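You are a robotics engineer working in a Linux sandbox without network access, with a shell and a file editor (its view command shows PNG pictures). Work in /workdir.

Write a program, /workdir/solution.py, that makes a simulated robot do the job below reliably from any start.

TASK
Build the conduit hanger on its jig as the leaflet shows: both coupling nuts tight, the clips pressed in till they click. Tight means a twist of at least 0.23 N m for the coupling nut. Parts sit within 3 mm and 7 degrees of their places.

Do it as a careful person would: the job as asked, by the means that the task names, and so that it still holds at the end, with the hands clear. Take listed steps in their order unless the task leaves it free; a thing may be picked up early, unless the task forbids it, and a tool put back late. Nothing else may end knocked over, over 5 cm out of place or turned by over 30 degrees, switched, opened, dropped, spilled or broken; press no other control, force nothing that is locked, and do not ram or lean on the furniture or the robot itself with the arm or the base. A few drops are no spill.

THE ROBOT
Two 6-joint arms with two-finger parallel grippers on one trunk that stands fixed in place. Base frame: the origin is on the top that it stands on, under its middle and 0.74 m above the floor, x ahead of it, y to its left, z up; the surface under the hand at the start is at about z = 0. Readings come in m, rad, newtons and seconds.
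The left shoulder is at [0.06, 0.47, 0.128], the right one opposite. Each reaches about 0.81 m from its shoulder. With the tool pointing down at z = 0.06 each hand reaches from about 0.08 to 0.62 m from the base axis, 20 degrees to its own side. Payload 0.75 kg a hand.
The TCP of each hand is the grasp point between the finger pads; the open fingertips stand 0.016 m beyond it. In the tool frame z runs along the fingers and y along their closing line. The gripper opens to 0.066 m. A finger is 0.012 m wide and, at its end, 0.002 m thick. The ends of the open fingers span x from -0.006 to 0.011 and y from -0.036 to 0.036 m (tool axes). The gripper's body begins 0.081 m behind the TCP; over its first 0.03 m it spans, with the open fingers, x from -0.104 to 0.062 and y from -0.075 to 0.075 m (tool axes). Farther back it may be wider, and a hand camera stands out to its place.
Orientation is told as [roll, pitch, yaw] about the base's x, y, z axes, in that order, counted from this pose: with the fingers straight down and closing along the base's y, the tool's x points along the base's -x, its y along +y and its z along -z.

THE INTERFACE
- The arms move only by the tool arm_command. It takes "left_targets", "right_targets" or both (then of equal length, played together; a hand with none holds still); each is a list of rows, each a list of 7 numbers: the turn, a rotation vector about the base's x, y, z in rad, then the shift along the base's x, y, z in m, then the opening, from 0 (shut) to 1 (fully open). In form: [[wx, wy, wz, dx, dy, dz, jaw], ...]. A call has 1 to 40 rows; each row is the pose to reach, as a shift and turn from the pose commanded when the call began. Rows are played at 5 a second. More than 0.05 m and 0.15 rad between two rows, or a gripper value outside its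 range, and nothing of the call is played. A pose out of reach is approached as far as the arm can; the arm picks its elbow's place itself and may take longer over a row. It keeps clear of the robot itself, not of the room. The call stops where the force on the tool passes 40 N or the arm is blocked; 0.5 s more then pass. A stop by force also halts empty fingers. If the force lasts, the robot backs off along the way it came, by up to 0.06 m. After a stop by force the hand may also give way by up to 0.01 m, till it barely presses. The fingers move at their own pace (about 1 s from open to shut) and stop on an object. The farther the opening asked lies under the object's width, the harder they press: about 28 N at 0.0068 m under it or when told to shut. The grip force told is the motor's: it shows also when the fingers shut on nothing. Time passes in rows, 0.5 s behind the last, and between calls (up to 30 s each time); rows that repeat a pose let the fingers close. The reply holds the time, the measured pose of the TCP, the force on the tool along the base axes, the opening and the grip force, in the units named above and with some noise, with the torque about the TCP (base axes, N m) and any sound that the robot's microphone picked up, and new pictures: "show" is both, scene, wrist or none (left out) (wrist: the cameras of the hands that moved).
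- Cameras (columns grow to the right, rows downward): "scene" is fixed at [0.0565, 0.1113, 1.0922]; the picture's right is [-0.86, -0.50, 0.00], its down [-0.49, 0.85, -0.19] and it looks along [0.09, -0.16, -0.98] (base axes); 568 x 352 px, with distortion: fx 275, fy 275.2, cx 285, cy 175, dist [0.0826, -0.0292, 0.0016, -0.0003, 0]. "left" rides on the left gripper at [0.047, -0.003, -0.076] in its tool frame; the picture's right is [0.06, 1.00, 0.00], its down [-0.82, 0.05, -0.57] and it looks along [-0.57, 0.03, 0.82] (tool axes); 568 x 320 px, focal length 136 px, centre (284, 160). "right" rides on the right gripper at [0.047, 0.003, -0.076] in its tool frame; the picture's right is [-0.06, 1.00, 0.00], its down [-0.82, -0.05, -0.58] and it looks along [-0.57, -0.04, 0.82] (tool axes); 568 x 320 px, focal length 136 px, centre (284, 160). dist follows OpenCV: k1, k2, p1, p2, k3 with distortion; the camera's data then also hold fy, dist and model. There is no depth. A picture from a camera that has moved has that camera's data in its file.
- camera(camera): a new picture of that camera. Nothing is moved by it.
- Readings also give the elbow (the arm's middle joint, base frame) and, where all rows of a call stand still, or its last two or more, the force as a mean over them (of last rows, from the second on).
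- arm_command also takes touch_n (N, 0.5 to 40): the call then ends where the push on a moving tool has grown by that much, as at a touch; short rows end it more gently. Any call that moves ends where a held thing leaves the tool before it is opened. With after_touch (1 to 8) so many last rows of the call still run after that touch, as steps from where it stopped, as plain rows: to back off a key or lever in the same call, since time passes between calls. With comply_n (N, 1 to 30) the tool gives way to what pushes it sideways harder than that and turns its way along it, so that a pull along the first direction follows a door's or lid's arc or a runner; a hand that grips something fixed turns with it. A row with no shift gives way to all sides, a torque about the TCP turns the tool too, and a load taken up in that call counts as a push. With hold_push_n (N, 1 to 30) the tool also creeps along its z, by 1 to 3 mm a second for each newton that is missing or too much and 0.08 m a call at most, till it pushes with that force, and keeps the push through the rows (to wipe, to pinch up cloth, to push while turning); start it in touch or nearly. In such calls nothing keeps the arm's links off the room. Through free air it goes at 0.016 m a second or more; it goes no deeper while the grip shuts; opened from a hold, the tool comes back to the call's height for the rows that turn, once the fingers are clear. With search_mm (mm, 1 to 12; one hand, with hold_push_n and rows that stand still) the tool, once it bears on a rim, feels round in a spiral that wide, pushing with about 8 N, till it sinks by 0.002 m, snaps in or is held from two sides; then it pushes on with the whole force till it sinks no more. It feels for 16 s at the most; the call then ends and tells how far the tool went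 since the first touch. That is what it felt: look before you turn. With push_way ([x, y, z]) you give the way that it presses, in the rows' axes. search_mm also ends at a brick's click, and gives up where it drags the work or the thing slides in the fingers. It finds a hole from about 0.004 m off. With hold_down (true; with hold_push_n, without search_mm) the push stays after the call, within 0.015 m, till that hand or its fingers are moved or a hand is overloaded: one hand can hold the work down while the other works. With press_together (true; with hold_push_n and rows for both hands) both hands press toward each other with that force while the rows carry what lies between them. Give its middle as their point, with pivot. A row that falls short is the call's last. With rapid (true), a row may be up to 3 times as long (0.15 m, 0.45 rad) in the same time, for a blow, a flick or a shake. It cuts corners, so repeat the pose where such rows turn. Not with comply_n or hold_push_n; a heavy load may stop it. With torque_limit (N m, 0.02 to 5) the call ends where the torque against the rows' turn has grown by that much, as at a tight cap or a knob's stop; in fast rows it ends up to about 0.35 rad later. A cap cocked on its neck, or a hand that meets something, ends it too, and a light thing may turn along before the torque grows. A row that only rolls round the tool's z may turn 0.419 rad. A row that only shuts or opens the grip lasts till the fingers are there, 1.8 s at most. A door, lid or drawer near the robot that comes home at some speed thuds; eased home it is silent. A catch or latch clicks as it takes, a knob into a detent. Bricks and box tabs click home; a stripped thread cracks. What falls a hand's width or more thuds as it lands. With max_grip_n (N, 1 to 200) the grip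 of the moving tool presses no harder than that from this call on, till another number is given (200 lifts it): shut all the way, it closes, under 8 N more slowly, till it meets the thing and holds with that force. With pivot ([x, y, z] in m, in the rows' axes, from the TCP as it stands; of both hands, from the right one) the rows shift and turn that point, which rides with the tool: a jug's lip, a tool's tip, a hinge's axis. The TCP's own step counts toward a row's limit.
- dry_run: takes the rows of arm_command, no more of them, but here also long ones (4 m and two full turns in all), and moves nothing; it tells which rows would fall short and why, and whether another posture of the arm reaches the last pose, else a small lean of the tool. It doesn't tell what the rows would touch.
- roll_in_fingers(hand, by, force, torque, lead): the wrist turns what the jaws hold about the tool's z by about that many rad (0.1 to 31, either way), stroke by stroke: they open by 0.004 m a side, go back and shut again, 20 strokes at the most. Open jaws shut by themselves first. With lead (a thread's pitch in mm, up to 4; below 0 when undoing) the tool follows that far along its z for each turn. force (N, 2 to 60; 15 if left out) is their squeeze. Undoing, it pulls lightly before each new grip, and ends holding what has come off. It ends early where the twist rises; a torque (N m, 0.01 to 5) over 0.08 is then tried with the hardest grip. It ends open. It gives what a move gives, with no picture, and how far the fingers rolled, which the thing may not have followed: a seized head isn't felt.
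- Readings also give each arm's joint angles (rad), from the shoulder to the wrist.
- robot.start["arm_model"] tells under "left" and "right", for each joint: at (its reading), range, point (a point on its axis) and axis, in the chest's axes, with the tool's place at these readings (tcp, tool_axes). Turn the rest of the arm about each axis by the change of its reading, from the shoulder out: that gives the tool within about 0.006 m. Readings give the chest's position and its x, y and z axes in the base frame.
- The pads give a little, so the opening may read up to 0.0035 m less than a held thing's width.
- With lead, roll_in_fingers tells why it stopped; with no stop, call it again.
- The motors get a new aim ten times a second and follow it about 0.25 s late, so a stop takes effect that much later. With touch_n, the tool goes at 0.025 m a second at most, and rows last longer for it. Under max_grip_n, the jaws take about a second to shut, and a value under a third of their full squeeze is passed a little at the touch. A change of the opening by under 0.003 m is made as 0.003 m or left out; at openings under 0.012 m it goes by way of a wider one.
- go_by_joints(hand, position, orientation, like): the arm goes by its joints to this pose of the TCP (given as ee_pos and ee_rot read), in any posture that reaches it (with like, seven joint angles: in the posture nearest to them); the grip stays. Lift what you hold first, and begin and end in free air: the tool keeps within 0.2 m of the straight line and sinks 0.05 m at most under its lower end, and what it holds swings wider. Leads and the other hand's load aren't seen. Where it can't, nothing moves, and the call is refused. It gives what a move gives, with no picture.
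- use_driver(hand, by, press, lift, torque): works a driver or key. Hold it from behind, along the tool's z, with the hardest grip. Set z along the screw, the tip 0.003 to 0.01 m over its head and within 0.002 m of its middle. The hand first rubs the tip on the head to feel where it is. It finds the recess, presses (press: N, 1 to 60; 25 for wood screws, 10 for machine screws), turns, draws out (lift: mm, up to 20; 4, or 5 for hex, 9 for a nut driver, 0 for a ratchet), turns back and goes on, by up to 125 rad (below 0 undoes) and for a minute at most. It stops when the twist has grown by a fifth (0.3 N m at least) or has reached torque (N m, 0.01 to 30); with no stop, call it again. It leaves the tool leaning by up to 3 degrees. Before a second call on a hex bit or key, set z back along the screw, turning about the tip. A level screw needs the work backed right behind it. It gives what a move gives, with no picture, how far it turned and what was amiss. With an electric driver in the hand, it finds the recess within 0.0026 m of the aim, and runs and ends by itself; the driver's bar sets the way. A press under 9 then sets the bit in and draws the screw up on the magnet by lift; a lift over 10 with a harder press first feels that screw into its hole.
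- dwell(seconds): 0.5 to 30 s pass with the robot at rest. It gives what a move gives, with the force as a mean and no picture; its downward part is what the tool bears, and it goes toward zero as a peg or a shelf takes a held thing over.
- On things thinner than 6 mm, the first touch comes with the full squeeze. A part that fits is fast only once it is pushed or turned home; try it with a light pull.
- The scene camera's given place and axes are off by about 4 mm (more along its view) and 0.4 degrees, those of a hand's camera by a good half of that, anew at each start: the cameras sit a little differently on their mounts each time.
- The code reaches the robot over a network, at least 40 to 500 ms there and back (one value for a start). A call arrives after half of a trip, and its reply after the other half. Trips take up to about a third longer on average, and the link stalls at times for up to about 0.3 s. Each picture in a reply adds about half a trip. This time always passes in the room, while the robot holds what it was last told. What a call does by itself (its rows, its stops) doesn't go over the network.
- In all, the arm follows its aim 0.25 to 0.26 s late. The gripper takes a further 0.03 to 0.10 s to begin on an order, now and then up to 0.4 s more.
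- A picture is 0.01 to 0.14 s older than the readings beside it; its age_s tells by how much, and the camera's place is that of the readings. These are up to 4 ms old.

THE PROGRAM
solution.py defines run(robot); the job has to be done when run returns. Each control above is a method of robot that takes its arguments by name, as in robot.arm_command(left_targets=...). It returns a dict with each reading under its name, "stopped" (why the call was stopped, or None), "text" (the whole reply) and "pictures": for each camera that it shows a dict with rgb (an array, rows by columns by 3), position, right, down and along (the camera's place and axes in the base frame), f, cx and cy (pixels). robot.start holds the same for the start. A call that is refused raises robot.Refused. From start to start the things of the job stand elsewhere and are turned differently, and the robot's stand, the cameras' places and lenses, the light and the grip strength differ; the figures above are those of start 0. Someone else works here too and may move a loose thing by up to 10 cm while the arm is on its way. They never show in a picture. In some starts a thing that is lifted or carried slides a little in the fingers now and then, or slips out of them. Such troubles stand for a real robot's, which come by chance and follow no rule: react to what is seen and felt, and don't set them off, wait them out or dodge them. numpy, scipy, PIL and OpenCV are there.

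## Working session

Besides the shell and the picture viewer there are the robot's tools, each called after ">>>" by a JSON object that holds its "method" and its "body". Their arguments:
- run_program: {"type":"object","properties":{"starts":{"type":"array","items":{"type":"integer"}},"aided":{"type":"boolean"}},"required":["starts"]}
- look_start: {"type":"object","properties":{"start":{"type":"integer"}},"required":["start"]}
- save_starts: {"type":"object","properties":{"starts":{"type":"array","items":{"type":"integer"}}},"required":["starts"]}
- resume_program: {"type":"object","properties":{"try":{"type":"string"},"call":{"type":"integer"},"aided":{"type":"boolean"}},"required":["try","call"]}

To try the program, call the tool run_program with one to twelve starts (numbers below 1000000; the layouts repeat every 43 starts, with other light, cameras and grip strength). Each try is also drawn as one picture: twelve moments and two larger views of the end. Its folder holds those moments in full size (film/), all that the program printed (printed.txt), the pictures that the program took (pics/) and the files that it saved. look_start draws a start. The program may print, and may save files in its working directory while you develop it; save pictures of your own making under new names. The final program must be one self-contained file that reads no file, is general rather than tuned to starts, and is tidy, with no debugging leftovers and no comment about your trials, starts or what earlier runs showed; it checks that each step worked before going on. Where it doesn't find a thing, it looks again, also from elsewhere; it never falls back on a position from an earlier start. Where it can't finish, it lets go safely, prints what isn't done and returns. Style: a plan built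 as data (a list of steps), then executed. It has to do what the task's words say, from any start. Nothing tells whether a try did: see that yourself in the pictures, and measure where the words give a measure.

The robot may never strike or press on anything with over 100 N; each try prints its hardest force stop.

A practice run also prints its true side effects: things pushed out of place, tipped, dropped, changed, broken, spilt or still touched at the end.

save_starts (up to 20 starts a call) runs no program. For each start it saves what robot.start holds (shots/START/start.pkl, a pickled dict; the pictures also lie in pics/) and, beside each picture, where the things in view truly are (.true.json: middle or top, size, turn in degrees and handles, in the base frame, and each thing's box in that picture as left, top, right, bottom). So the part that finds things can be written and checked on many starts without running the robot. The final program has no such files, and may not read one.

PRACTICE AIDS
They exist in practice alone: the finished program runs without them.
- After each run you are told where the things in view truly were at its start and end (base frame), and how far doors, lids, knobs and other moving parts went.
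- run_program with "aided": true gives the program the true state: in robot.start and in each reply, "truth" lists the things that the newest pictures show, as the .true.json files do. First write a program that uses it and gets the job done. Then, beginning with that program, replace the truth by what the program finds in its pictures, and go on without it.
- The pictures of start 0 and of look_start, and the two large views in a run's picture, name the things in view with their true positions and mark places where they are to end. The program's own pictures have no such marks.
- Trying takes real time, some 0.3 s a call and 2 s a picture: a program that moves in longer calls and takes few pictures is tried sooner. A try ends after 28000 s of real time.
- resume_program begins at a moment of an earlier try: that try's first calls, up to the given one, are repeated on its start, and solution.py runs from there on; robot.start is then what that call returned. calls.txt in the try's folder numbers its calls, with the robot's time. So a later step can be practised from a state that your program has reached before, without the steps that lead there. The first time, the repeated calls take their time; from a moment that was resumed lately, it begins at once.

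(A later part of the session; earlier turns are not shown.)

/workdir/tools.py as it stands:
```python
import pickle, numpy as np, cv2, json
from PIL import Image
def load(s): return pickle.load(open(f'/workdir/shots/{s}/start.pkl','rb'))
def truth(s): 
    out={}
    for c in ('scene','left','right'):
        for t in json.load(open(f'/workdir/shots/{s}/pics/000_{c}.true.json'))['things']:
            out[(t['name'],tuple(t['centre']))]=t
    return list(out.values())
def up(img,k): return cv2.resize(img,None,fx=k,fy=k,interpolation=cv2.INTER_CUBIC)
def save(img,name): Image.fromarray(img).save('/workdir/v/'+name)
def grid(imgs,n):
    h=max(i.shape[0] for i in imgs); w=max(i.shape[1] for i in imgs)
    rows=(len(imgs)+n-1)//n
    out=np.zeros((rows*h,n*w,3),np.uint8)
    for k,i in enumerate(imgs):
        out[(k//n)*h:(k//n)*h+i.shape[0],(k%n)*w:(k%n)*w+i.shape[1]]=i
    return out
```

```bash
cd /workdir && cat src/k_job.py src/h_survey.py
```

```text
# ---------------------------------------------------------------- the job

# A step names a part and its seat, in mm: the place along the jig, the height, how far short of that the lowering
# ends, and how far above there the part first meets its neighbours. Last comes the method that fits it.
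Step = collections.namedtuple('Step', 'part along height short entry method')

PLAN = [
    Step('bolt', -125, 18.0, 0.0, 6.4, 'lay'),
    Step('bolt', 125, 18.0, 0.0, 6.4, 'lay'),
    Step('square washer', -125, 24.4, 2.7, 39.0, 'lay'),
    Step('square washer', 125, 24.4, 2.7, 39.0, 'lay'),
    Step('strut', 0, 30.4, 0.0, 16.6, 'lay'),
    Step('saddle washer', -125, 40.8, 0.0, 14.6, 'lay'),
    Step('saddle washer', 125, 40.8, 0.0, 14.6, 'lay'),
    Step('coupling nut', -125, 56.8, 8.2, 1.0, 'screw'),
    Step('coupling nut', 125, 56.8, 8.2, 1.0, 'screw'),
    Step('small clip', -75, 43.4, 0.5, 7.5, 'press'),
    Step('large clip', -25, 43.4, 0.5, 7.5, 'press'),
    Step('large clip', 25, 43.4, 0.5, 7.5, 'press'),
    Step('small clip', 75, 43.4, 0.5, 7.5, 'press'),
]
MOST_TRIES = 11


def describe(step):
    return 'the %s at %+d mm' % (step.part, step.along)


class Builder(Fitter):
    """Works through the plan, and tries a step again where it did not work."""

    def __init__(self, robot):
        super().__init__(robot)
        self.done, self.doubts = {}, []

    def goal(self, step):
        return self.bench.jig @ shift(step.along * MM, 0, step.height * MM)

    def goals(self, step):
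        """The poses to which a step's part may be lowered; a nut may come at any turn."""
        turns = (0, 20, 40) if KINDS[step.part].threaded else (0,)
        return [self.goal(step) @ frame(rot_z(turn * DEG), UP * step.short * MM) for turn in turns]

    def loose(self, name=None):
        return [part for part in self.bench.parts if not part.fitted and name in (None, part.kind.name)]

    def move_aside(self, part):
        self.fetch(part, self.goals(next(step for step in PLAN if step.part == part.kind.name)), aside=True)

    def grip_cost(self, part, others):
        """How hard a part is to pick up among these others."""
        bench = copy.copy(self.bench)
        bench.parts = others
        return first_grips(self.arms, part, Relief(bench, part)).costs.min()

    def make_room(self):
        """Move those parts aside that the growing hanger would keep the hands from."""
        for part in self.loose():
            last = max(index for index, step in enumerate(PLAN) if step.part == part.kind.name)
            hanger = [Part(KINDS[step.part], self.goal(step)) for step in PLAN[:last]]
            note(part.kind.name[:3], '%.1f %.1f' % (self.grip_cost(part, self.bench.parts), self.grip_cost(part, hanger)), end='; ')
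            if part in self.bench.parts and self.grip_cost(part, hanger) > self.grip_cost(part, self.bench.parts) + 3:
                try:
                    self.move_aside(part)
                except Trouble as trouble:
                    print('A %s was not moved aside: %s.' % (part.kind.name, trouble))
                    self.empty_hands()

    def choose(self, step):
        """The loose part to use for a step, closely studied."""
        if not self.loose(step.part):
            self.search(step.part)
        part = min(self.loose(step.part), key=lambda part: length(part.middle - self.goal(step)[:3, 3]) + 0.1 * part.tries)
        part.tries += 1
        if not part.studied:
            self.study(part)
        return part

    def unblock(self, part):
        """If a loose neighbour keeps the hands from a part, move it aside."""
        if np.isinf(self.grip_cost(part, self.bench.parts)):
            for other in self.loose():
                if np.isfinite(self.grip_cost(part, [each for each in self.bench.parts if each is not other])):
                    self.move_aside(other)
                    return

    def inspect(self):
        """Look at the uppermost parts that lie unfastened on the jig, and undo the steps of any that are displaced."""
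        for step, part in list(self.done.items()):
            covered = any(later.height > step.height and abs(later.along - step.along) * MM < max(part.kind.reach, other.kind.reach)
                          for later, other in self.done.items())
            if step.method == 'lay' and not covered and not self.sits(part, self.two_looks(part.middle)):
                print('Displaced: %s.' % describe(step))
                part.fitted = part.studied = False
                del self.done[step]

    def lay(self, arm, step, target):
        return shift(z=-step.short * MM) @ self.seat(arm, target, step.entry * MM)

    def screw(self, arm, step, target):
        span = self.roll_range(arm, target[:3, 3] + UP * NUT_GRIP)
        turn = arm.joints(target @ inverse(arm.grasp))[5] - span[0]
        seat = self.lay(arm, step, nudged(target, np.r_[0, 0, turn, 0, 0, 0]))
        twist = self.screw_tight(arm, seat, span)
        print('The twist on %s came to %.2f N m.' % (describe(step), twist))
        if twist < TIGHT:
            self.doubts.append('%s may not be tight' % describe(step))
        return frame(rot_z(yaw_of(arm.pose) - np.pi / 2), seat[:3, 3])

    def press(self, arm, step, target):
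        arm.clicked = False
        seat = self.lay(arm, step, target)
        if not self.press_home(arm):
            arm.relax()
            self.go_straight(arm, shift(z=20 * MM) @ arm.pose, learn=False)
            raise Trouble('it did not click')
        return seat

    def fit(self, part, step):
        """Fetch a part, fit it, let go and check how it sits."""
        self.unblock(part)
        transfer = self.fetch(part, self.goals(step))
        arm = transfer.arm
        picture = self.let_go(arm, getattr(self, step.method)(arm, step, transfer.target))
        if not arm.anchored:
            arm.anchor()
        note(tell=part)
        if step.method == 'lay' and not self.sits(part, [picture, self.look_at(part.middle, [picture], arm)[1]]):
            raise Trouble('it does not sit in its place')

    def carry_out(self, step):
        part, goal = self.choose(step), self.goal(step)
        if step.method != 'lay' or not in_place(part.kind, part.pose, goal):
            self.fit(part, step)
        part.pose = frame(rot_z(yaw_of(part.pose)), goal[:3, 3]) if part.kind.threaded else goal
        part.fitted, self.done[step] = True, part

    def build(self):
        self.survey()
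        self.make_room()
        tries = collections.Counter()
        while len(self.done) < len(PLAN):
            step = next(step for step in PLAN if step not in self.done)
            note(step=step, builder=self)
            tries[step] += 1
            if tries[step] > MOST_TRIES:
                raise Trouble('%s did not work out' % describe(step))
            try:
                self.empty_hands()
                if tries[step] % 3 == 0:
                    self.inspect()
                else:
                    self.carry_out(step)
            except (Trouble, ValueError) as trouble:
                note(trace=trouble)
                print('Trouble with %s: %s.' % (describe(step), trouble))

    def withdraw(self):
        """Leave the hands empty and clear of the work."""
        for arm in self.arms:
            try:
                if arm.held and arm.gap > EMPTY_GAP:
                    self.put_down(arm, resting_place(arm, self.bench))
                self.travel(arm, PARKING[arm.side])
            except Trouble as trouble:
                print('The %s arm could not withdraw: %s.' % (arm.side, trouble))


def run(robot):
    builder = Builder(robot)
    try:
        builder.build()
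    except Trouble as trouble:
        print('Giving up: %s.' % trouble)
    builder.withdraw()
    left = [describe(step) for step in PLAN if step not in builder.done] + builder.doubts
    print('Not done: %s.' % '; '.join(left) if left else 'The hanger is built.')


# ---------------------------------------------------------------- surveying the table

SURVEY_VIEWS = [(0.22, 0.15, 35), (0.2, 0.15, 12), (0.25, 0.15, 0), (0.33, 0.15, -6), (0.37, 0.15, -22),
                (0.4, 0.42, -22), (0.35, 0.42, -4), (0.25, 0.42, 0), (0.22, 0.38, 18), (0.22, 0.34, 42)]
SURVEY_SHIFTS = [(0, 0, 0.19), (-0.02, -0.09, 0.17), (-0.04, 0.06, 0.22)]
POCKETS = [(POCKET, shift(x)) for x in (-HALF_SPAN, HALF_SPAN)]
SEARCHES = [(['strut'], (300, 41)), (['saddle washer'], (42, 42)), (['square washer'], (38, 38)),
            (['small clip'], (30, 30)), (['large clip'], (36, 36)), (['bolt', 'coupling nut'], (16, 16))]


def mosaic(pictures, paint, height):
    """Blends one image from each picture onto a level plane over the map, trusting near and steep views most."""
    plane = np.array([[0, CELL, MAP_CORNER[0]], [CELL, 0, MAP_CORNER[1]], [0, 0, height], [0, 0, 1]])
    total, weights = 0, 5.0
    for picture in pictures:
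        lens = np.array([[picture.focal, 0, picture.middle[0]], [0, picture.focal, picture.middle[1]], [0, 0, 1]])
        layers = np.dstack([paint(picture) * picture.free, picture.free]).astype(np.float32)
        layers = cv2.warpPerspective(layers, lens @ inverse(picture.pose)[:3] @ plane, MAP_SHAPE[::-1],
                                     flags=cv2.INTER_LINEAR | cv2.WARP_INVERSE_MAP)
        eye, along = picture.pose[:3, 3].astype(np.float32), picture.pose[:3, 2].astype(np.float32)
        x, y, z = PLACES[:, :1, 0] - eye[0], PLACES[:1, :, 1] - eye[1], np.float32(height - eye[2])
        weight = (x * along[0] + y * along[1] + z * along[2] > 0) * z ** 2 / (x ** 2 + y ** 2 + z ** 2) ** 3
        total, weights = total + weight * layers[..., 0], weights + weight * layers[..., 1]
    return total / weights


def stand_out(image, inner, outer, yaws):
    """For each cell, how much more ink lies within an outline than in a rim around it, and the best yaw for that."""
    half = int(np.linalg.norm(outer, axis=1).max() * MM / CELL) + 1
    merit, turn, spectrum = np.full(MAP_SHAPE, -1.0), np.zeros(MAP_SHAPE), fft.rfft2(np.float32(image))
    for yaw in yaws:
        core, whole = (cv2.fillPoly(np.zeros((2 * half + 1,) * 2, np.float32), [np.int32(
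            (outline @ rot_z(yaw)[1::-1, :2].T * MM / CELL + half).round())], 1) for outline in (inner, outer))
        kernel = fft.rfft2(core / core.sum() - (whole - core) / (whole - core).sum(), MAP_SHAPE)
        result = np.roll(fft.irfft2(spectrum * kernel.conj(), MAP_SHAPE), (half, half), (0, 1))
        merit, turn = np.maximum(merit, result), np.where(result > merit, yaw, turn)
    return merit, turn


def locate_jig(pictures, near, reach, yaws):
    """The pose where the jig's two dark pockets match best: (merit, pose)."""
    patch = Patch(pictures, 'dark', [*near[:2], TRAY_FLOOR], reach + 0.18, 4 * MM)
    return max((patch.match(POCKETS, frame(rot_z(yaw), [*near[:2], 0]), reach) for yaw in yaws), key=lambda g: g[0])


def locate_leaflet(pictures):
    """The leaflet's pose, from the front edge of its white paper."""
    paper, front = mosaic(pictures, lambda picture: picture.ink('metal') / 255, 0), -LEAFLET_DEPTH / 2
    merit, turn = stand_out(paper, rectangle(100, LEAFLET_WIDTH, front + 50), rectangle(130, LEAFLET_WIDTH + 60, front + 35),
                            np.radians(np.arange(-30, 31, 1.5)))
    best = np.unravel_index(np.where((abs(PLACES - [0.65, 0]) < [0.2, 0.35]).all(2), merit, -1).argmax(), MAP_SHAPE)
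    note('leaflet %.2f' % merit[best], PLACES[best] * 1e3, turn[best] / DEG)
    if merit[best] < 0.15:
        raise Trouble('the leaflet was not found')
    return frame(rot_z(turn[best]), [*PLACES[best], 0])


def locate_clutter(pictures):
    """A map of where outlines show that something lies, such as a holder or a tool."""
    edges = mosaic(pictures, Picture.edges, 8 * MM)
    busy = (edges > 0.02 + 2 * np.median(edges[abs(PLACES - [0.3, 0]).max(2) < 0.3])).astype(np.uint8)
    busy = cv2.morphologyEx(busy, cv2.MORPH_OPEN, np.ones((2, 2), np.uint8))
    return widened(1 - widened(busy, 16 * MM), 18 * MM) == 0


def inked_places(pictures, kind, size, barred, count):
    """The places where a blot of this kind's ink and about this size stands out most, each with a doubt."""
    height = kind.floor + 10 * MM
    ink = mosaic(pictures, lambda picture: picture.ink(kind.solid.ink) / 255, height)
    merit, _ = stand_out(ink, rectangle(*size), rectangle(size[0] + 30, size[1] + 30),
                         np.radians(np.arange(0, 180, 180 if size[0] == size[1] else 3)))
    merit[barred | (abs(PLACES - [0.32, 0]) > [0.42, 0.66]).any(2)] = 0
    for _ in range(count):
        peak = np.unravel_index(merit.argmax(), MAP_SHAPE)
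        if merit[peak] < 0.1:
            return
        blots = ndimage.label(ink > 0.5 * merit[peak])[0]
        blot = (blots == blots[peak]) & (blots > 0)
        overlong = blot.any() and length(np.ptp(PLACES[blot], axis=0)) > (1.4 * size[0] + 60) * MM
        merit[np.linalg.norm(PLACES - PLACES[peak], axis=2) < (12 + 0.7 * size[0]) * MM] = 0
        merit[blot] /= 2
        yield np.r_[PLACES[peak], height], 0.3 * overlong


def best_views(pictures, place, count=3):
    """The pictures that show a place largest."""
    def size(picture):
        around = place + spread_over((-0.015, 0.015, 3), (-0.015, 0.015, 3), (0, 0, 1))
        return picture.shows(picture.project(around)).mean() / length(picture.pose[:3, 3] - place)
    return sorted(pictures, key=size)[-count:]


class Surveyor(Looker):
    """Finds the jig, the arms' reading errors, the leaflet and the parts."""

    def sweep(self, arm, moved):
        """Pictures from high over this arm's half of the table."""
        pictures, arm.opening = [], FULL_GAP
        for x, y, pitch in SURVEY_VIEWS:
            try:
                self.travel(arm, tool_pose([x + moved[0], (y + moved[1]) * SIDE[arm.side], moved[2]], 0, pitch * DEG),
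                            rest=2, show='wrist')
                pictures.append(arm.picture())
            except Trouble as trouble:
                print('A survey view was left out: %s.' % trouble)
        return pictures

    def sight_jig(self, calibration, arm, pictures):
        """Start or extend the calibration with the pictures that show the whole jig."""
        _, rough = locate_jig(pictures[:5], (0.27, 0), 0.26, np.radians(np.arange(-180, 0, 6)))
        yaws, fits = np.arctan2(rough[1, 0], rough[0, 0]) + np.radians(np.arange(-9, 10, 3)), []
        for picture in pictures[:5]:
            merit, pose = locate_jig([picture], rough[:3, 3], 0.04, yaws)
            fit = Fit([picture], POCKETS, pose, spread_of(2, 1.5, 4, 6))
            note('jig %.2f %.2f %d' % (merit, fit.support, fit.count), end='; ')
            if merit > 0.35 and fit.support > 0.18 and fit.count > 250:
                fits.append((picture, fit))
        if not fits:
            raise Trouble('the jig was not found')
        calibration = calibration or Calibration(self.arms, rough)
        for picture, fit in fits:
            calibration.add(arm, picture, fit, ALONE)
        return calibration

    def calibration_views(self, arm, count=8):
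        """Close views of the pockets in postures as unlike as can be: (tool pose, the pocket's offset on the jig)."""
        views, relief = [], Relief(self.bench)
        for _, offset in POCKETS:
            tools, eyes = viewpoints(carry(self.bench.jig @ offset, [0, 0, TRAY_FLOOR]))
            cost = posture_cost(arm, tools, FULL_GAP) + relief.cost(shift(z=-70 * MM) @ tools, FULL_GAP)
            views += [(tool, offset) for tool in tools[(cost < 1.6) & (np.linalg.norm(eyes, axis=1) < 0.19)]]
        q = np.array([joints_for(tool, arm.side) for tool, _ in views]).reshape(-1, 6)
        chosen, apart = [], np.full(len(q), np.inf)
        for _ in range(min(count, len(q))):
            chosen.append(apart.argmax())
            apart = np.minimum(apart, np.linalg.norm((q - q[chosen[-1]]) * [2, 2, 2, 1, 1.5, 0.6], axis=1))
        return [views[k] for k in sorted(chosen, key=lambda k: q[k, 5])]

    def calibrate(self, calibration, arm):
        taken = 0
        for tool, offset in self.calibration_views(arm):
            try:
                self.travel(arm, tool, rest=2, show='wrist')
            except Trouble:
                continue
            picture, pose = arm.picture(), calibration.jig @ offset
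            fit = Fit([picture], [(solid, inverse(offset) @ place) for solid, place in POCKETS], pose,
                      2 * calibration.expected_spread(arm, picture, pose[:3, 3]))
            note('%.2f' % fit.support, step_to(fit.pose, pose)[3:] * 1e3, end='; ')
            if fit.support > LEAST_SUPPORT:
                calibration.add(arm, picture, fit, offset)
                self.bench.jig, taken = calibration.jig, taken + 1
        note(arm.errors[:6] * 1e3)
        if taken < 3:
            raise Trouble('the %s arm saw too little of the jig' % arm.side)

    def get_bearings(self, moved):
        """Calibrate both arms on the jig and place the leaflet; returns the survey's pictures."""
        def corrected():
            for arm, pictures in sweeps.items():
                for picture in pictures:
                    picture.pose = arm.camera_at(picture.q, arm.errors)
            self.bench.jig = calibration.jig
            self.bench.stand_leaflet(locate_leaflet(sum(sweeps.values(), [])))
            return sum(sweeps.values(), [])
        sweeps, calibration = {arm: self.sweep(arm, moved) for arm in self.arms}, None
        for arm in self.arms:
            calibration = self.sight_jig(calibration, arm, sweeps[arm])
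        corrected()
        for arm in self.arms[::-1]:
            self.calibrate(calibration, arm)
        return corrected()

    def missing(self, name):
        return max(0, STOCK[name] - sum(part.kind.name == name for part in self.bench.parts))

    def spot_parts(self, pictures):
        """Add to the bench those parts, not yet accounted for, that the pictures show."""
        relief = Relief(self.bench)
        for names, size in SEARCHES:
            wanted, kinds = sum(map(self.missing, names)), [KINDS[name] for name in names]
            if not wanted:
                continue
            views = [picture.without(self.bench.known_things(kinds[0].solid.ink)) for picture in pictures]
            finds = []
            for place, doubt in inked_places(views, kinds[0], size, self.bench.misleading, wanted + 3 * len(kinds) - 1):
                floors = [kinds[0].floor, float(relief.tight[cells(place)])]
                likeness, part = recognise(best_views(views, place), kinds, place, 12 * MM, self.bench, floors)
                finds.append((likeness - doubt, part))
                note(' spot', part.kind.name, '%.2f %.2f' % (likeness, doubt), part.middle * 1e3)
            for likeness, part in sorted(finds, key=lambda find: -find[0]):
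                apart = all(length(part.middle - other.middle) > 14 * MM for other in self.bench.parts)
                if likeness > LEAST_LIKENESS and apart and self.missing(part.kind.name):
                    self.bench.parts.append(part)

    def survey(self):
        for arm in self.arms:
            arm.anchor()
        for moved in SURVEY_SHIFTS:
            try:
                pictures = self.get_bearings(moved)
                break
            except Trouble as trouble:
                print('Surveying again: %s.' % trouble)
        else:
            raise Trouble('the work place could not be made out')
        self.spot_parts(pictures)
        self.bench.clutter = locate_clutter([picture.without(self.bench.known_things()) for picture in pictures])
        note(pictures=pictures, looker=self)

    def look_around(self, place):
        """Look for missing parts from three sides of a place."""
        arm, pictures = None, []
        for _ in range(3):
            arm, picture = self.look_at(place, pictures, arm, nearest=0.23)
            pictures.append(picture)
        self.spot_parts(pictures)

    def search(self, name):
        """Look for a missing part all over the table; if that fails, look afresh for all loose parts."""
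        for attempt, moved in enumerate(SURVEY_SHIFTS[::-1]):
            pictures = [picture for arm in self.arms for picture in self.sweep(arm, moved)]
            if attempt:
                self.bench.parts = [part for part in self.bench.parts if part.fitted]
                self.bench.misleading[:] = False
            self.spot_parts(pictures)
            if any(part.kind.name == name and not part.fitted for part in self.bench.parts):
                return
        raise Trouble('no %s can be found' % name)
```

```bash
cd /workdir && cat mk.py summ.py dev.py; ls runs | tail -30; ls runs/025_start65 | head -50
```

```text
"""mk.py [run call] [last=N]  builds the dev solution (optionally resuming from a saved state); mk.py final builds the clean one"""
import sys,glob,zlib,base64,re
a=[x for x in sys.argv[1:] if '=' not in x]; o=dict(x.split('=') for x in sys.argv[1:] if '=' in x)
s=''.join(open(f).read() for f in sorted(glob.glob('/workdir/src/*.py')))
if a==['final']:
    s=''.join(l for l in s.splitlines(True) if not l.strip().startswith('note('))
else:
    s+=open('/workdir/note.py').read()
    if a: s+="import zlib,base64; _G['call']=%d; _G['state']=zlib.decompress(base64.b64decode(%r))\n"%(int(a[1]),base64.b64encode(zlib.compress(open('/workdir/runs/%s/state%s.pkl'%tuple(a),'rb').read())))
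    if 'last' in o: s+="_G['last']=%s\n"%o['last']
    if 'extra' in o: s+=open(o['extra']).read()
    s+=open('/workdir/rec.py').read()
open(o.get('out','/workdir/solution.py'),'w').write(s); compile(s,'solution.py','exec'); print(len(s.splitlines()),'lines')
"""summ.py RUN...: compact view of runs"""
import sys,re,glob,os
def text(d):
    f=d+'/notes.txt'; return open(f if os.path.exists(f) else d+'/printed.txt').read()
for pat in sys.argv[1:]:
  for d in sorted(glob.glob('/workdir/runs/%s*'%pat),key=lambda d:int(d.split('start')[1])):
    t=text(d); parts=re.split(r'\n== step ',t); out=[]; extra=[]
    for p in parts[1:]:
        k,call=p.split()[0],re.search(r'call (\d+)',p).group(1)
        takes=''.join(m[0][0].upper() for m in re.findall(r' take (left|right)( )',p)); pecks=len(re.findall(r'seat \d',p))-1
        st=[float(x) for x in re.findall(r' study [a-z ]+ rest \d (-?[\d.]+)',p)]
        s='%s:%s'%(k,takes)+('x%d'%pecks if pecks>1 else '')+('(s%.2f)'%min(st) if st and min(st)<.8 else '')
        m=re.search(r'\[([\d.]+) -?0\.\d\d \S+\] *\n',p); tw=re.search(r'came to ([\d.]+)',p)
        if tw: s+='[%s %s]'%(m and m.group(1),tw.group(1))
        out.append(s)
        for l in p.split('\n'):
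            for m in re.findall(r'\{#\d+ (?!heard: snap|stopped in row \d+ \(\w+ hand\): the torque)[^}]*\}',l): extra.append('   %s@%s %s'%(k,call,m[:130]))
            m=re.search(r'(Trouble with[^:]*:|Giving|Not done|Traceback|could not).*',l)
            if m: extra.append('   %s@%s %s'%(k,call,re.sub(r'Trouble with[^:]*: ','T ',m.group(0))[:130]))
    N=re.findall(r' N (\d+)',t); pre=[l[:150] for l in parts[0].split('\n') if re.search(r'left out|again|aside|Giving|Traceback|\{#',l)]
    print(os.path.basename(d),'BUILT' if 'hanger is built' in t else 'FAILED','N',sorted(N)[len(N)//2] if N else '',re.findall(r'end call.*',t),'aside%d'%parts[0].count(' take ')); print('  ',' '.join(out)); 
    for l in pre+extra: print(l)
import sys,glob,pickle,os
os.environ.setdefault('OMP_NUM_THREADS','1'); os.environ.setdefault('OPENBLAS_NUM_THREADS','1')
for f in sorted(glob.glob('/workdir/src/*.py')): exec(compile(open(f).read(),f,'exec'))
from tools import save,grid,up,truth,load
np.set_printoptions(linewidth=200,suppress=True,precision=2)
def overlay(p,items,k=3,roi=None,gamma=1,others=()):
    im=cv2.resize((255*(p.rgb/255.)**gamma).astype(np.uint8),None,fx=k,fy=k,interpolation=cv2.INTER_CUBIC); b=inverse(p.pose); sc=[(s,b@T) for s,T in items]; al=[]
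    for it in sc:
        pts,n,sd=visible_edges(p,it,sc+[(s,b@T) for s,T in others],1.5); al.append(p.pixels(pts))
        for u,s in zip(al[-1],sd): cv2.circle(im,tuple(np.round(((u+.5)*k-.5)*16).astype(int)),12,(255,0,0) if s else (255,0,255),-1,cv2.LINE_AA,4)
    if roi is not None and np.isscalar(roi):
        c=p.project(carry(items[0][1],items[0][0].centre)); x=int(np.clip(c[0]-roi/2,0,568-roi)); y=int(np.clip(c[1]-roi/2,0,320-roi)); roi=(x,y,x+roi,y+roi)
    if roi is not None: im=im[roi[1]*k:roi[3]*k,roi[0]*k:roi[2]*k]
    return im
def at(x,y,z,yaw): return frame(rot_z(yaw*DEG),[x,y,z])
def records(path):
    f=open(path if path.endswith('.pkl') else f'/workdir/runs/{path}/log.pkl','rb')
    while True:
        try: n,k,r=pickle.load(f)
        except EOFError: return
        for p in r['pictures'].values(): p['rgb']=cv2.imdecode(p['rgb'],1)
        yield n,k,r
class Replay:
    class Refused(Exception): pass
    def __init__(s,path): s.it=records(path); s.start=next(s.it)[2]; s.n=0
    def __getattr__(s,name):
        def call(**k):
            try: n,k0,r=next(s.it)
            except StopIteration: raise SystemExit('log ends')
            s.n+=1; s.last=r
            if n!=name: raise SystemExit(f'replay differs at {s.n}: {n} {name}')
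            if 'refused' in r: raise s.Refused(r['refused'])
            return r
        return call
def note(*a,pictures=None,looker=None,**k):
    if pictures is None and VERBOSE: print(*a,**k)
VERBOSE=True
def survey_of(run):
    L,jig,leaf=pickle.load(open(f'/workdir/runs/{run}/survey.pkl','rb')); out=[]
    for d in L:
        p=Picture.__new__(Picture); p.__dict__=dict(d,rgb=cv2.imdecode(d['rgb'],1),free=np.unpackbits(d['free']).reshape(320,568)>0,inks={}); out.append(p)
    for half in (out[:10],out[10:]):
        W=None
        for p in [half[1]]+half:
            c=p.rgb[:170:2,::2][p.free[:170:2,::2]]+8.; c=c[c[:,1]>=.5*np.percentile(c[:,1],80)]; w=np.log(c[:,0]/c[:,2]); W=np.median(w) if W is None else W
            p.wood=np.median(c[(w>W-.15)&(w<W+.28)],0).astype(np.float32)
    return out,jig,leaf
def solid_named(n): return POCKET if n=='pocket' else SOLIDS[n]
class Fits:
    def __init__(s,run): s.f,s.p=pickle.load(open(f'/workdir/runs/{run}/fits.pkl','rb')); s.c={}
    def pic(s,i,pose=None):
        if i not in s.c:
            d=s.p[i]; s.c[i]=Picture({**d['shot'],'rgb':cv2.imdecode(d['shot']['rgb'],1)},d['q'],d['tool'],d['mount'],d['gap'],d.get('warmth'))
        p=copy.copy(s.c[i])
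        if pose is not None: p.pose=pose
        return p
    def sel(s,caller,name=None,lo=0,hi=1e9): return [f for f in s.f if caller in f['stack'] and (name is None or f['members'][0][0]==name) and lo<=f['call']<=hi]
    def args(s,f): return [s.pic(*x) for x in f['pics']],[(solid_named(n),T) for n,T in f['members']],f['guess'],f['spread'],[(solid_named(n),T) for n,T in f['others']]
    def show(s,f,k=4,roi=110,pose=None,which=0,plain=False):
        ps,m,g,sp,o=s.args(f); pose=f['pose'] if pose is None else pose
        if plain: 
            p=ps[which]; c=p.project(carry(pose@m[0][1],m[0][0].centre)); x=int(np.clip(c[0]-roi/2,0,568-roi)); y=int(np.clip(c[1]-roi/2,0,320-roi))
            return cv2.resize(p.rgb[y:y+roi,x:x+roi],None,fx=k,fy=k,interpolation=cv2.INTER_CUBIC)
        im=np.ascontiguousarray(overlay(ps[which],[(a,pose@b) for a,b in m],k,roi,others=o)); cv2.putText(im,'%d %.2f'%(f['call'],f['support']),(3,14),0,0.5,(255,255,0),1); return im
018_start0
019_start0
020_start0
021_start0
022_start0
022_start3
022_start5
022_start8
023_start44
023_start45
023_start47
023_start49
023_start50
023_start52
023_start53
023_start54
023_start55
023_start56
025_start49
025_start57
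025_start58
025_start59
025_start60
025_start61
025_start62
025_start63
025_start64
025_start65
025_start66
025_start67
calls.txt
film
film.png
log.pkl
notes.txt
pics
printed.txt
solution.py
state107.pkl
state134.pkl
state158.pkl
state170.pkl
state173.pkl
state176.pkl
state179.pkl
state182.pkl
state185.pkl
state188.pkl
state191.pkl
state194.pkl
state197.pkl
state200.pkl
state41.pkl
state60.pkl
state80.pkl
survey.pkl
```

```bash
cd /workdir && cat src/a_geometry.py src/b_shapes.py; cat note.py rec.py
```

```text
"""Builds the conduit hanger on its jig with two arms, guided by the hand cameras."""
import collections
import copy
import itertools

import cv2
import numpy as np
from scipy import fft, ndimage
from scipy.optimize import least_squares
from scipy.spatial import cKDTree
from scipy.spatial.transform import Rotation

MM = 1e-3
DEG = np.pi / 180
UP = np.array([0.0, 0.0, 1.0])


class Trouble(Exception):
    """A step did not work out; the caller may look again and retry."""


# ---------------------------------------------------------------- rigid motions

def rot_x(a):
    c, s = np.cos(a), np.sin(a)
    return np.array([[1, 0, 0], [0, c, -s], [0, s, c]])


def rot_y(a):
    c, s = np.cos(a), np.sin(a)
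    return np.array([[c, 0, s], [0, 1, 0], [-s, 0, c]])


def rot_z(a):
    c, s = np.cos(a), np.sin(a)
    return np.array([[c, -s, 0], [s, c, 0], [0, 0, 1]])


def frame(turn=None, place=(0, 0, 0)):
    T = np.eye(4)
    if turn is not None:
        T[:3, :3] = turn
    T[:3, 3] = place
    return T


def shift(x=0.0, y=0.0, z=0.0):
    return frame(None, (x, y, z))


def inverse(T):
    return frame(T[:3, :3].T, -T[:3, :3].T @ T[:3, 3])


def carry(T, points):
    return np.asarray(points) @ T[:3, :3].T + T[:3, 3]


def nudged(T, step):
    """T turned about its own origin by step[:3] and shifted by step[3:], both in the outer axes."""
    return frame(Rotation.from_rotvec(step[:3]).as_matrix() @ T[:3, :3], T[:3, 3] + step[3:])


def step_to(A, B):
    """The step that nudges B onto A."""
    return np.r_[Rotation.from_matrix(A[:3, :3] @ B[:3, :3].T).as_rotvec(), A[:3, 3] - B[:3, 3]]


def length(v):
    return float(np.linalg.norm(v))


FINGERS_DOWN = np.diag([-1.0, 1.0, -1.0])


def tool_pose(place, yaw=0.0, pitch=0.0, roll=0.0):
    return frame(rot_z(yaw) @ rot_y(pitch) @ rot_x(roll) @ FINGERS_DOWN, place)


# ---------------------------------------------------------------- kinematics

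SIDE = {'left': 1, 'right': -1}
UPPER_ARM, FOREARM, HAND = np.array([0.0596, 0.0, 0.3]), 0.3, 0.1998


def shoulder(side):
    return np.array([0.06, 0.47 * SIDE[side], 0.128])


def chain(q, side):
    """The tool's pose, and a point on and the direction of each joint's axis."""
    base = rot_z(q[0])
    upper = base @ rot_y(q[1])
    fore = upper @ rot_y(q[2])
    rolled = fore @ rot_z(q[3])
    bent = rolled @ rot_y(q[4])
    start = shoulder(side)
    elbow = start + upper @ UPPER_ARM
    wrist = elbow + fore[:, 2] * FOREARM
    points = np.array([start, start, elbow, wrist, wrist, wrist])
    axes = np.array([UP, base[:, 1], base[:, 1], fore[:, 2], rolled[:, 1], bent[:, 2]])
    return frame(bent @ rot_z(q[5]), wrist + bent[:, 2] * HAND), points, axes


def forward(q, side):
    return chain(q, side)[0]


def jacobian(q, side, point=None):
    T, points, axes = chain(q, side)
    return np.vstack([axes.T, np.cross(axes, (T[:3, 3] if point is None else point) - points).T])


def joints_for(T, side):
    """Joint angles for a pose or a stack of poses, elbow up; NaN where the arm is too short."""
    turn = T[..., :3, :3]
    wrist = T[..., :3, 3] - turn[..., 2] * HAND - shoulder(side)
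    out, span = np.hypot(wrist[..., 0], wrist[..., 1]), length(UPPER_ARM)
    crook = np.arctan2(UPPER_ARM[0], UPPER_ARM[2])
    with np.errstate(invalid='ignore'):
        bend = np.arccos((out ** 2 + wrist[..., 2] ** 2 - span ** 2 - FOREARM ** 2) / (2 * span * FOREARM))
    q0 = np.arctan2(wrist[..., 1], wrist[..., 0])
    q1 = np.arctan2(out, wrist[..., 2]) - np.arctan2(FOREARM * np.sin(bend), span + FOREARM * np.cos(bend)) - crook
    q2 = bend + crook
    c, s, ce, se = (v[..., None] for v in (np.cos(q0), np.sin(q0), np.cos(q1 + q2), np.sin(q1 + q2)))
    ahead = c * turn[..., 0, :] + s * turn[..., 1, :]
    x, y = ce * ahead - se * turn[..., 2, :], c * turn[..., 1, :] - s * turn[..., 0, :]
    z = se * ahead + ce * turn[..., 2, :]
    return np.stack([q0, q1, q2, np.arctan2(y[..., 2], x[..., 2]), np.arccos(np.clip(z[..., 2], -1, 1)),
                     np.arctan2(z[..., 1], -z[..., 0])], -1)


def gravity_torques(q, side):
    """Roughly what the arm's own weight asks of each joint, in N m."""
    T, points, axes = chain(q, side)
    masses = [(1, 1.0, (points[0] + points[2]) / 2), (2, 1.0, (points[2] + points[3]) / 2),
              (5, 0.9, points[3] + 0.07 * T[:3, 2] - 0.015 * T[:3, 0])]
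    torques = np.zeros(6)
    for last, mass, centre in masses:
        arm = centre - points
        torques[:last + 1] += (9.8 * mass * (arm[:, 0] * axes[:, 1] - arm[:, 1] * axes[:, 0]))[:last + 1]
    return torques


# ---------------------------------------------------------------- shapes (outlines in mm)

def rectangle(width, depth, x=0.0, y=0.0):
    return np.array([[-width, -depth], [width, -depth], [width, depth], [-width, depth]]) / 2 + [x, y]


def arc(radius, angles, x=0.0, y=0.0):
    return np.c_[radius * np.cos(angles) + x, radius * np.sin(angles) + y]


def circle(diameter, x=0.0):
    return arc(diameter / 2, np.arange(16) * np.pi / 8, x)


def hexagon(across_flats):
    return arc(across_flats / np.sqrt(3), (np.arange(6) + 0.5) * np.pi / 3)


def outward(side):
    return np.r_[side[1], -side[0], 0] / length(side)


SIDEWAYS = frame(rot_x(np.pi / 2))


class Prism:
    """An outline with holes, drawn out along the z of its own axes."""

    def __init__(self, outline, low, high, holes=(), axes=np.eye(4), shiny=False):
        loops = [np.asarray(outline) * MM] + [np.asarray(hole)[::-1] * MM for hole in holes]
        self.corners = np.vstack(loops)
        self.sides = np.vstack([np.roll(loop, -1, 0) - loop for loop in loops])
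        self.sides_before = np.vstack([loop - np.roll(loop, 1, 0) for loop in loops])
        self.low, self.high, self.axes, self.back = low * MM, high * MM, axes, inverse(axes)
        self.rings = [carry(axes, np.c_[loops[0], np.full(len(loops[0]), z)]) for z in (self.low, self.high)]
        self.normals = np.array([-UP, UP, *map(outward, self.sides_before[:len(outline)])]) @ axes[:3, :3].T
        self.shiny = shiny

    def edges(self):
        """Each edge as its start, its run and the normals of the faces on its left and on its right."""
        for corner, side, before in zip(self.corners, self.sides, self.sides_before):
            for start, *ways in ((np.r_[corner, self.high], np.r_[side, 0], UP, outward(side)),
                                 (np.r_[corner, self.low], np.r_[side, 0], outward(side), -UP),
                                 (np.r_[corner, self.low], UP * (self.high - self.low), outward(before), outward(side))):
                yield carry(self.axes, start), *(self.axes[:3, :3] @ way for way in ways)

    def contains(self, points):
        p = carry(self.back, points)
        with np.errstate(all='ignore'):
            share = (p[:, 1:2] - self.corners[:, 1]) / self.sides[:, 1]
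            crossed = (share >= 0) & (share < 1) & (self.corners[:, 0] + share * self.sides[:, 0] > p[:, :1])
        return (crossed.sum(1) % 2 == 1) & (p[:, 2] > self.low) & (p[:, 2] < self.high)

    def hit(self, origin, rays):
        """How many ray lengths lie between the origin and the prism; infinite for a miss."""
        o, d = carry(self.back, origin), rays @ self.back[:3, :3].T
        e, w = self.sides, self.corners - o[:2]
        with np.errstate(all='ignore'):
            det = d[:, :1] * e[:, 1] - d[:, 1:2] * e[:, 0]
            t = (w[:, 0] * e[:, 1] - w[:, 1] * e[:, 0]) / det
            share = (w[:, 0] * d[:, 1:2] - w[:, 1] * d[:, :1]) / det
            crossed, z = (share >= 0) & (share < 1), o[2] + t * d[:, 2:]
            first = np.where(crossed & (t > 0) & (z >= self.low) & (z <= self.high), t, np.inf).min(1)
            for level in (self.low, self.high):
                cap = (level - o[2]) / d[:, 2]
                inside = (crossed & (t > cap[:, None])).sum(1) % 2 == 1
                first = np.where(inside & (cap > 0) & (cap < first), cap, first)
        return first


class Solid:
    """A union of prisms in one colour class, with points about 1 mm apart along its true edges."""

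    def __init__(self, ink, *prisms):
        self.ink, self.prisms = ink, prisms
        rows, shiny = [], []
        for prism in prisms:
            for start, run, n1, n2 in prism.edges():
                count = max(1, round(length(run) / MM))
                rows += [(start + run * (k + 0.5) / count, run / count, n1, n2) for k in range(count)]
                shiny += [prism.shiny] * count
        points, runs, n1, n2 = np.array(rows).transpose(1, 0, 2)
        across = np.cross(runs, n1) / np.linalg.norm(runs, axis=1, keepdims=True)
        filled = sum(self.contains(points + 0.1 * MM * (np.cos(a) * n1 + np.sin(a) * across)) * 1
                     for a in (np.arange(8) + 0.5) * np.pi / 4)
        blunt = (n1 * n2).sum(1) > 0.8
        real = np.where(blunt, filled < 6, (filled != 4) & (filled != 8))
        self.points, self.runs, self.n1, self.n2 = points[real], runs[real], n1[real], n2[real]
        self.sharp, self.shiny, self.rank = ~blunt[real], np.array(shiny)[real], np.arange(real.sum()) * 0.6180340 % 1
        self.corners = np.vstack([ring for prism in prisms for ring in prism.rings])
        self.centre = (self.corners.min(0) + self.corners.max(0)) / 2
        self.radius = np.linalg.norm(self.corners - self.centre, axis=1).max()

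    def contains(self, points):
        return np.any([prism.contains(points) for prism in self.prisms], 0)

    def hit(self, origin, rays):
        to_centre = self.centre - origin
        along = rays @ to_centre / np.linalg.norm(rays, axis=1)
        near = np.nonzero(to_centre @ to_centre - along ** 2 < self.radius ** 2)[0]
        first = np.full(len(rays), np.inf)
        if len(near):
            first[near] = np.min([prism.hit(origin, rays[near]) for prism in self.prisms], 0)
        return first


def clip_solid(ink, radius):
    angles, middle = np.radians(np.linspace(-214.2, 34.2, 11)), radius + 10.7
    ring = np.vstack([arc(radius + 0.1, angles, 0, middle), arc(radius - 3.9, angles[::-1], 0, middle)])
    return Solid(ink, Prism(ring, -11, 11, axes=SIDEWAYS), Prism(rectangle(2 * radius - 0.5, 22), 8, 13.4),
                 Prism(rectangle(25.8, 11.5), 0, 8))


BOARD_TOP, TRAY_FLOOR, TRAY_RIM, HALF_SPAN = 18 * MM, 24.4 * MM, 27.9 * MM, 125 * MM
POCKET = Solid('dark', Prism(rectangle(51, 51), 18, 27.9, [rectangle(45, 45)]),
               Prism(rectangle(45, 45), 18, 24.4, [hexagon(18)]))
BOARD = Solid(None, Prism(rectangle(320, 80), 0, 18))
TAB, LABEL = Solid(None, Prism(rectangle(26, 28), 0, 6)), Solid(None, Prism(rectangle(136, 17), 17, 18))
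LEAFLET_WIDTH, LEAFLET_DEPTH, LEAFLET_HEIGHT = 420, 193, 265
LEAFLET = Solid(None, Prism([[-LEAFLET_DEPTH / 2, 0], [LEAFLET_DEPTH / 2, 0], [0, LEAFLET_HEIGHT]],
                            -LEAFLET_WIDTH / 2, LEAFLET_WIDTH / 2, axes=SIDEWAYS))
OWN_BODY = [(Solid(None, Prism(circle(96), 0, 60)), np.eye(4)),
            *[(Solid(None, Prism(circle(206), 0, 20)), shift(*shoulder(side)[:2])) for side in SIDE]]
SOLIDS = {
    'bolt': Solid('metal', Prism(hexagon(17), 0, 6.4, shiny=True), Prism(circle(10), 6.4, 48)),
    'square washer': Solid('yellow', Prism(rectangle(41, 41), 0, 6, [circle(11.4)])),
    'strut': Solid('metal', Prism(rectangle(300, 41), 19, 21, [circle(11.5, x) for x in (-125, 125)]
                                  + [rectangle(26.9, 13.7, x) for x in (-75, -25, 25, 75)]),
                   *[Prism(rectangle(300, 2, 0, y), 0, 19) for y in (-19.5, 19.5)]),
    'saddle washer': Solid('green', Prism(rectangle(40, 52), 10.6, 16, [circle(11.4)]),
                           *[Prism(rectangle(40, 4.5, 0, y), 0, 10.6) for y in (-23.75, 23.75)]),
    'coupling nut': Solid('metal', Prism(hexagon(17), 0, 30, [circle(10)], shiny=True)),
    'small clip': clip_solid('blue', 15.5),
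    'large clip': clip_solid('orange', 19),
}


import builtins as _bi, traceback as _tb, pickle as _pk, time as _tm, os as _os
np.set_printoptions(linewidth=250, formatter={'float': lambda x: '%.1f' % x if abs(x) < 10 else '%.0f' % x})
_NAMES = {'hex bolt': 'bolt', 'slotted strut': 'strut', 'small conduit clip': 'small clip', 'large conduit clip': 'large clip'}
_G = {}
def print(*a, flush=None, **k):
    with open('notes.txt', 'a') as f: _bi.print(*a, file=f, **k)
    if a and str(a[0]).startswith(('The hanger', 'Not done', 'Giving', 'end call')): _bi.print(str(a[0])[:100])
def _state(b):
    return _pk.dumps(([{k: v for k, v in a.__dict__.items() if k not in ('robot', 'reply', 'held')} | {'held': b.bench.parts.index(a.held) if a.held else None} for a in b.arms], b.bench.jig, b.bench.leaflet, np.packbits(b.bench.clutter), [{**p.__dict__, 'kind': p.kind.name} for p in b.bench.parts], {PLAN.index(s): b.bench.parts.index(p) for s, p in b.done.items()}))
def _restore(robot, data):
    arms, jig, leaflet, clutter, parts, done = _pk.loads(data); h = Builder.__new__(Builder); h.robot = robot; h.bench = b = Bench(); h.arms = []; h.doubts = []
    b.jig = jig; b.stand_leaflet(leaflet); b.clutter = np.unpackbits(clutter).reshape(MAP_SHAPE) > 0
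    for d in parts: p = Part(KINDS[d['kind']], d['pose']); p.__dict__.update({**d, 'kind': p.kind}); b.parts.append(p)
    for d in arms: a = Arm.__new__(Arm); a.__dict__ = d; a.robot = robot; a.held = None if d['held'] is None else b.parts[d['held']]; a.take(robot.start); h.arms.append(a)
    h.done = {PLAN[k]: b.parts[i] for k, i in done.items()}
    return h
def note(*a, pictures=None, looker=None, tell=None, step=None, builder=None, trace=None, **k):
    r = _G['robot']
    if trace is not None:
        if not isinstance(trace, Trouble): print(_tb.format_exc())
    elif pictures is not None:
        _pk.dump(([{k: (cv2.imencode('.png', v)[1] if k == 'rgb' else np.packbits(v) if k == 'free' else v) for k, v in p.__dict__.items() if k != 'inks'} for p in pictures], looker.bench.jig, looker.bench.leaflet), open('survey.pkl', 'wb'))
    elif tell is not None:
        ts = [t for t in r.truth if _NAMES.get(t['name'], t['name']) == tell.kind.name]
        if ts: t = min(ts, key=lambda t: length(np.array(t['centre']) - tell.middle)); print('   truth', (np.array(t['centre']) * 1e3).round().astype(int), t['yaw'], t['tilt'], 'mine', tell.middle * 1e3)
    elif step is not None:
        open('state%d.pkl' % r.n, 'wb').write(_state(builder)); print('\n== step', PLAN.index(step), step.part, 'call', r.n, 't %.0f' % r.time, 'cpu %.0f' % _tm.process_time(), flush=True)
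        if PLAN.index(step) >= _G.get('last', 99): raise SystemExit
    else: print(*a, **k)


class Recorder:
    def __init__(s, robot, n=0): s.r=robot; s.start=robot.start; s.Refused=robot.Refused; s.f=open('log.pkl','wb'); s.n=n; s.truth=[]; s.time=0; s.put('start',{},robot.start)
    def put(s,name,k,r):
        s.time=r.get('time_s',s.time)
        if r['pictures']: s.truth=r.get('truth',[])
        for l in r.get('text','').split('\n'):
            if l.startswith(('heard','stopped')): print('{#%d %s}'%(s.n,l[:150]),end=' ')
        r=dict(r); r['pictures']={c:{**p,'rgb':cv2.imencode('.png',p['rgb'],[cv2.IMWRITE_PNG_COMPRESSION,1])[1]} for c,p in r['pictures'].items()}
        _pk.dump((name,k,r),s.f); s.f.flush()
    def __getattr__(s,name):
        def call(**k):
            s.n+=1
            try: r=getattr(s.r,name)(**k)
            except s.r.Refused as e: s.put(name,k,{'refused':str(e),'pictures':{}}); raise
            s.put(name,k,r); return r
        return call
_run=run
def run(robot):
    r=_G['robot']=Recorder(robot,_G.get('call',0))
    if 'state' in _G:
        h=_restore(r,_G['state']); h.survey=h.make_room=lambda:None; globals()['Builder']=lambda robot:h
    try: _run(r)
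    except SystemExit: pass
    import resource; print('end call %d t %.0f cpu %.0f MB %d'%(r.n,r.time,_tm.process_time(),resource.getrusage(0).ru_maxrss/1024))
```

```bash
cd /workdir && awk '/== step 5/{f=1} f' runs/025_start65/notes.txt | cut -c1-330 | head -70; sed -n '155,180p' runs/025_start65/calls.txt | cut -c1-200
```

```text
== step 5 saddle washer call 158 t 424 cpu 58
 study saddle washer rest 0 1.31 [49 50 50] [-3.0 0.2 -0.7 0.0 -0.0 -0.0] [156 365 8.2] [0.1 -0.2 0.1]
   truth [147 366   8] 8.0 0 mine [156 365 8.2]
 take left pitch -30 w 40 final 0.56 141 [1.3 0.1 -0.2 -0.0] short [-0.1 -0.6 0.7] push 2 gap 39.2 N 33
  held 0.16 0.16 0.35 #2 157 [-28 -592 -9.7 -9.2 0.3 -4.5] seat 0.61 272 [1.0 -0.0 0.3 0.1]
  held 0.07 0.58 0.59 #1 152 [-27 -679 -13 -7.6 0.5 -6.9] seat 0.49 264 [1.0 -0.2 -0.3 0.2]
Trouble with the saddle washer at -125 mm: a pose was out of reach.

== step 5 saddle washer call 170 t 456 cpu 61
{#171 stopped in row 11 (left hand): the force on the tool passed its limit at 57 N (the readings are from after the stop); the commanded pose is now the me} Trouble with the saddle washer at -125 mm: stopped in row 11 (left hand): the force on the tool passed its limit at 57 N (the readings are from after the stop); the command

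== step 5 saddle washer call 173 t 461 cpu 61
{#174 stopped in row 4 (left hand): the force on the tool passed its limit at 56 N (the readings are from after the stop); the commanded pose is now the mea} Trouble with the saddle washer at -125 mm: stopped in row 4 (left hand): the force on the tool passed its limit at 56 N (the readings are from after the stop); the commande

== step 5 saddle washer call 176 t 464 cpu 61
{#177 stopped in row 4 (left hand): the force on the tool passed its limit at 53 N (the readings are from after the stop); the commanded pose is now the mea} Trouble with the saddle washer at -125 mm: stopped in row 4 (left hand): the force on the tool passed its limit at 53 N (the readings are from after the stop); the commande

== step 5 saddle washer call 179 t 468 cpu 62
{#180 stopped in row 4 (left hand): the force on the tool passed its limit at 46 N (the readings are from after the stop); the commanded pose is now the mea} Trouble with the saddle washer at -125 mm: stopped in row 4 (left hand): the force on the tool passed its limit at 46 N (the readings are from after the stop); the commande

== step 5 saddle washer call 182 t 472 cpu 62
{#183 stopped in row 3 (left hand): the force on the tool passed its limit at 43 N (the readings are from after the stop); the commanded pose is now the mea} Trouble with the saddle washer at -125 mm: stopped in row 3 (left hand): the force on the tool passed its limit at 43 N (the readings are from after the stop); the commande

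== step 5 saddle washer call 185 t 475 cpu 62
{#186 stopped in row 3 (left hand): the force on the tool passed its limit at 40 N (the readings are from after the stop); the commanded pose is now the mea} Trouble with the saddle washer at -125 mm: stopped in row 3 (left hand): the force on the tool passed its limit at 40 N (the readings are from after the stop); the commande

== step 5 saddle washer call 188 t 479 cpu 62
{#189 stopped in row 4 (left hand): the force on the tool passed its limit at 54 N (the readings are from after the stop); the commanded pose is now the mea} Trouble with the saddle washer at -125 mm: stopped in row 4 (left hand): the force on the tool passed its limit at 54 N (the readings are from after the stop); the commande

== step 5 saddle washer call 191 t 482 cpu 63
{#192 stopped in row 4 (left hand): the force on the tool passed its limit at 47 N (the readings are from after the stop); the commanded pose is now the mea} Trouble with the saddle washer at -125 mm: stopped in row 4 (left hand): the force on the tool passed its limit at 47 N (the readings are from after the stop); the commande

== step 5 saddle washer call 194 t 486 cpu 63
{#195 stopped in row 3 (left hand): the force on the tool passed its limit at 40 N (the readings are from after the stop); the commanded pose is now the mea} Trouble with the saddle washer at -125 mm: stopped in row 3 (left hand): the force on the tool passed its limit at 40 N (the readings are from after the stop); the commande

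== step 5 saddle washer call 197 t 490 cpu 63
{#198 stopped in row 4 (left hand): the force on the tool passed its limit at 54 N (the readings are from after the stop); the commanded pose is now the mea} Trouble with the saddle washer at -125 mm: stopped in row 4 (left hand): the force on the tool passed its limit at 54 N (the readings are from after the stop); the commande

== step 5 saddle washer call 200 t 493 cpu 63
Giving up: the saddle washer at -125 mm did not work out.
{#201 stopped in row 4 (left hand): the force on the tool passed its limit at 47 N (the readings are from after the stop); the commanded pose is now the mea} The left arm could not withdraw: stopped in row 4 (left hand): the force on the tool passed its limit at 47 N (the readings are from after the stop); the commanded pose is 
Not done: the saddle washer at -125 mm; the saddle washer at +125 mm; the coupling nut at -125 mm; the coupling nut at +125 mm; the small clip at -75 mm; the large clip at -25 mm; the large clip at +25 mm; the small clip at +75 mm.
end call 205 t 502 cpu 64 MB 202
155 417.7 s arm_command
156 419.2 s arm_command
157 421.3 s arm_command
158 424.2 s arm_command
159 430.2 s arm_command
160 432.8 s arm_command
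161 435.9 s arm_command
162 439.0 s arm_command
163 442.4 s arm_command
164 443.5 s arm_command
165 444.8 s arm_command
166 449.3 s arm_command
167 452.1 s arm_command
168 453.6 s arm_command
169 454.6 s arm_command
170 455.6 s go_by_joints
171 458.6 s arm_command
172 459.8 s arm_command
173 460.7 s go_by_joints
174 462.3 s arm_command
175 463.5 s arm_command
176 464.4 s go_by_joints
177 465.9 s arm_command
178 467.1 s arm_command
179 468.0 s go_by_joints
180 469.5 s arm_command
```

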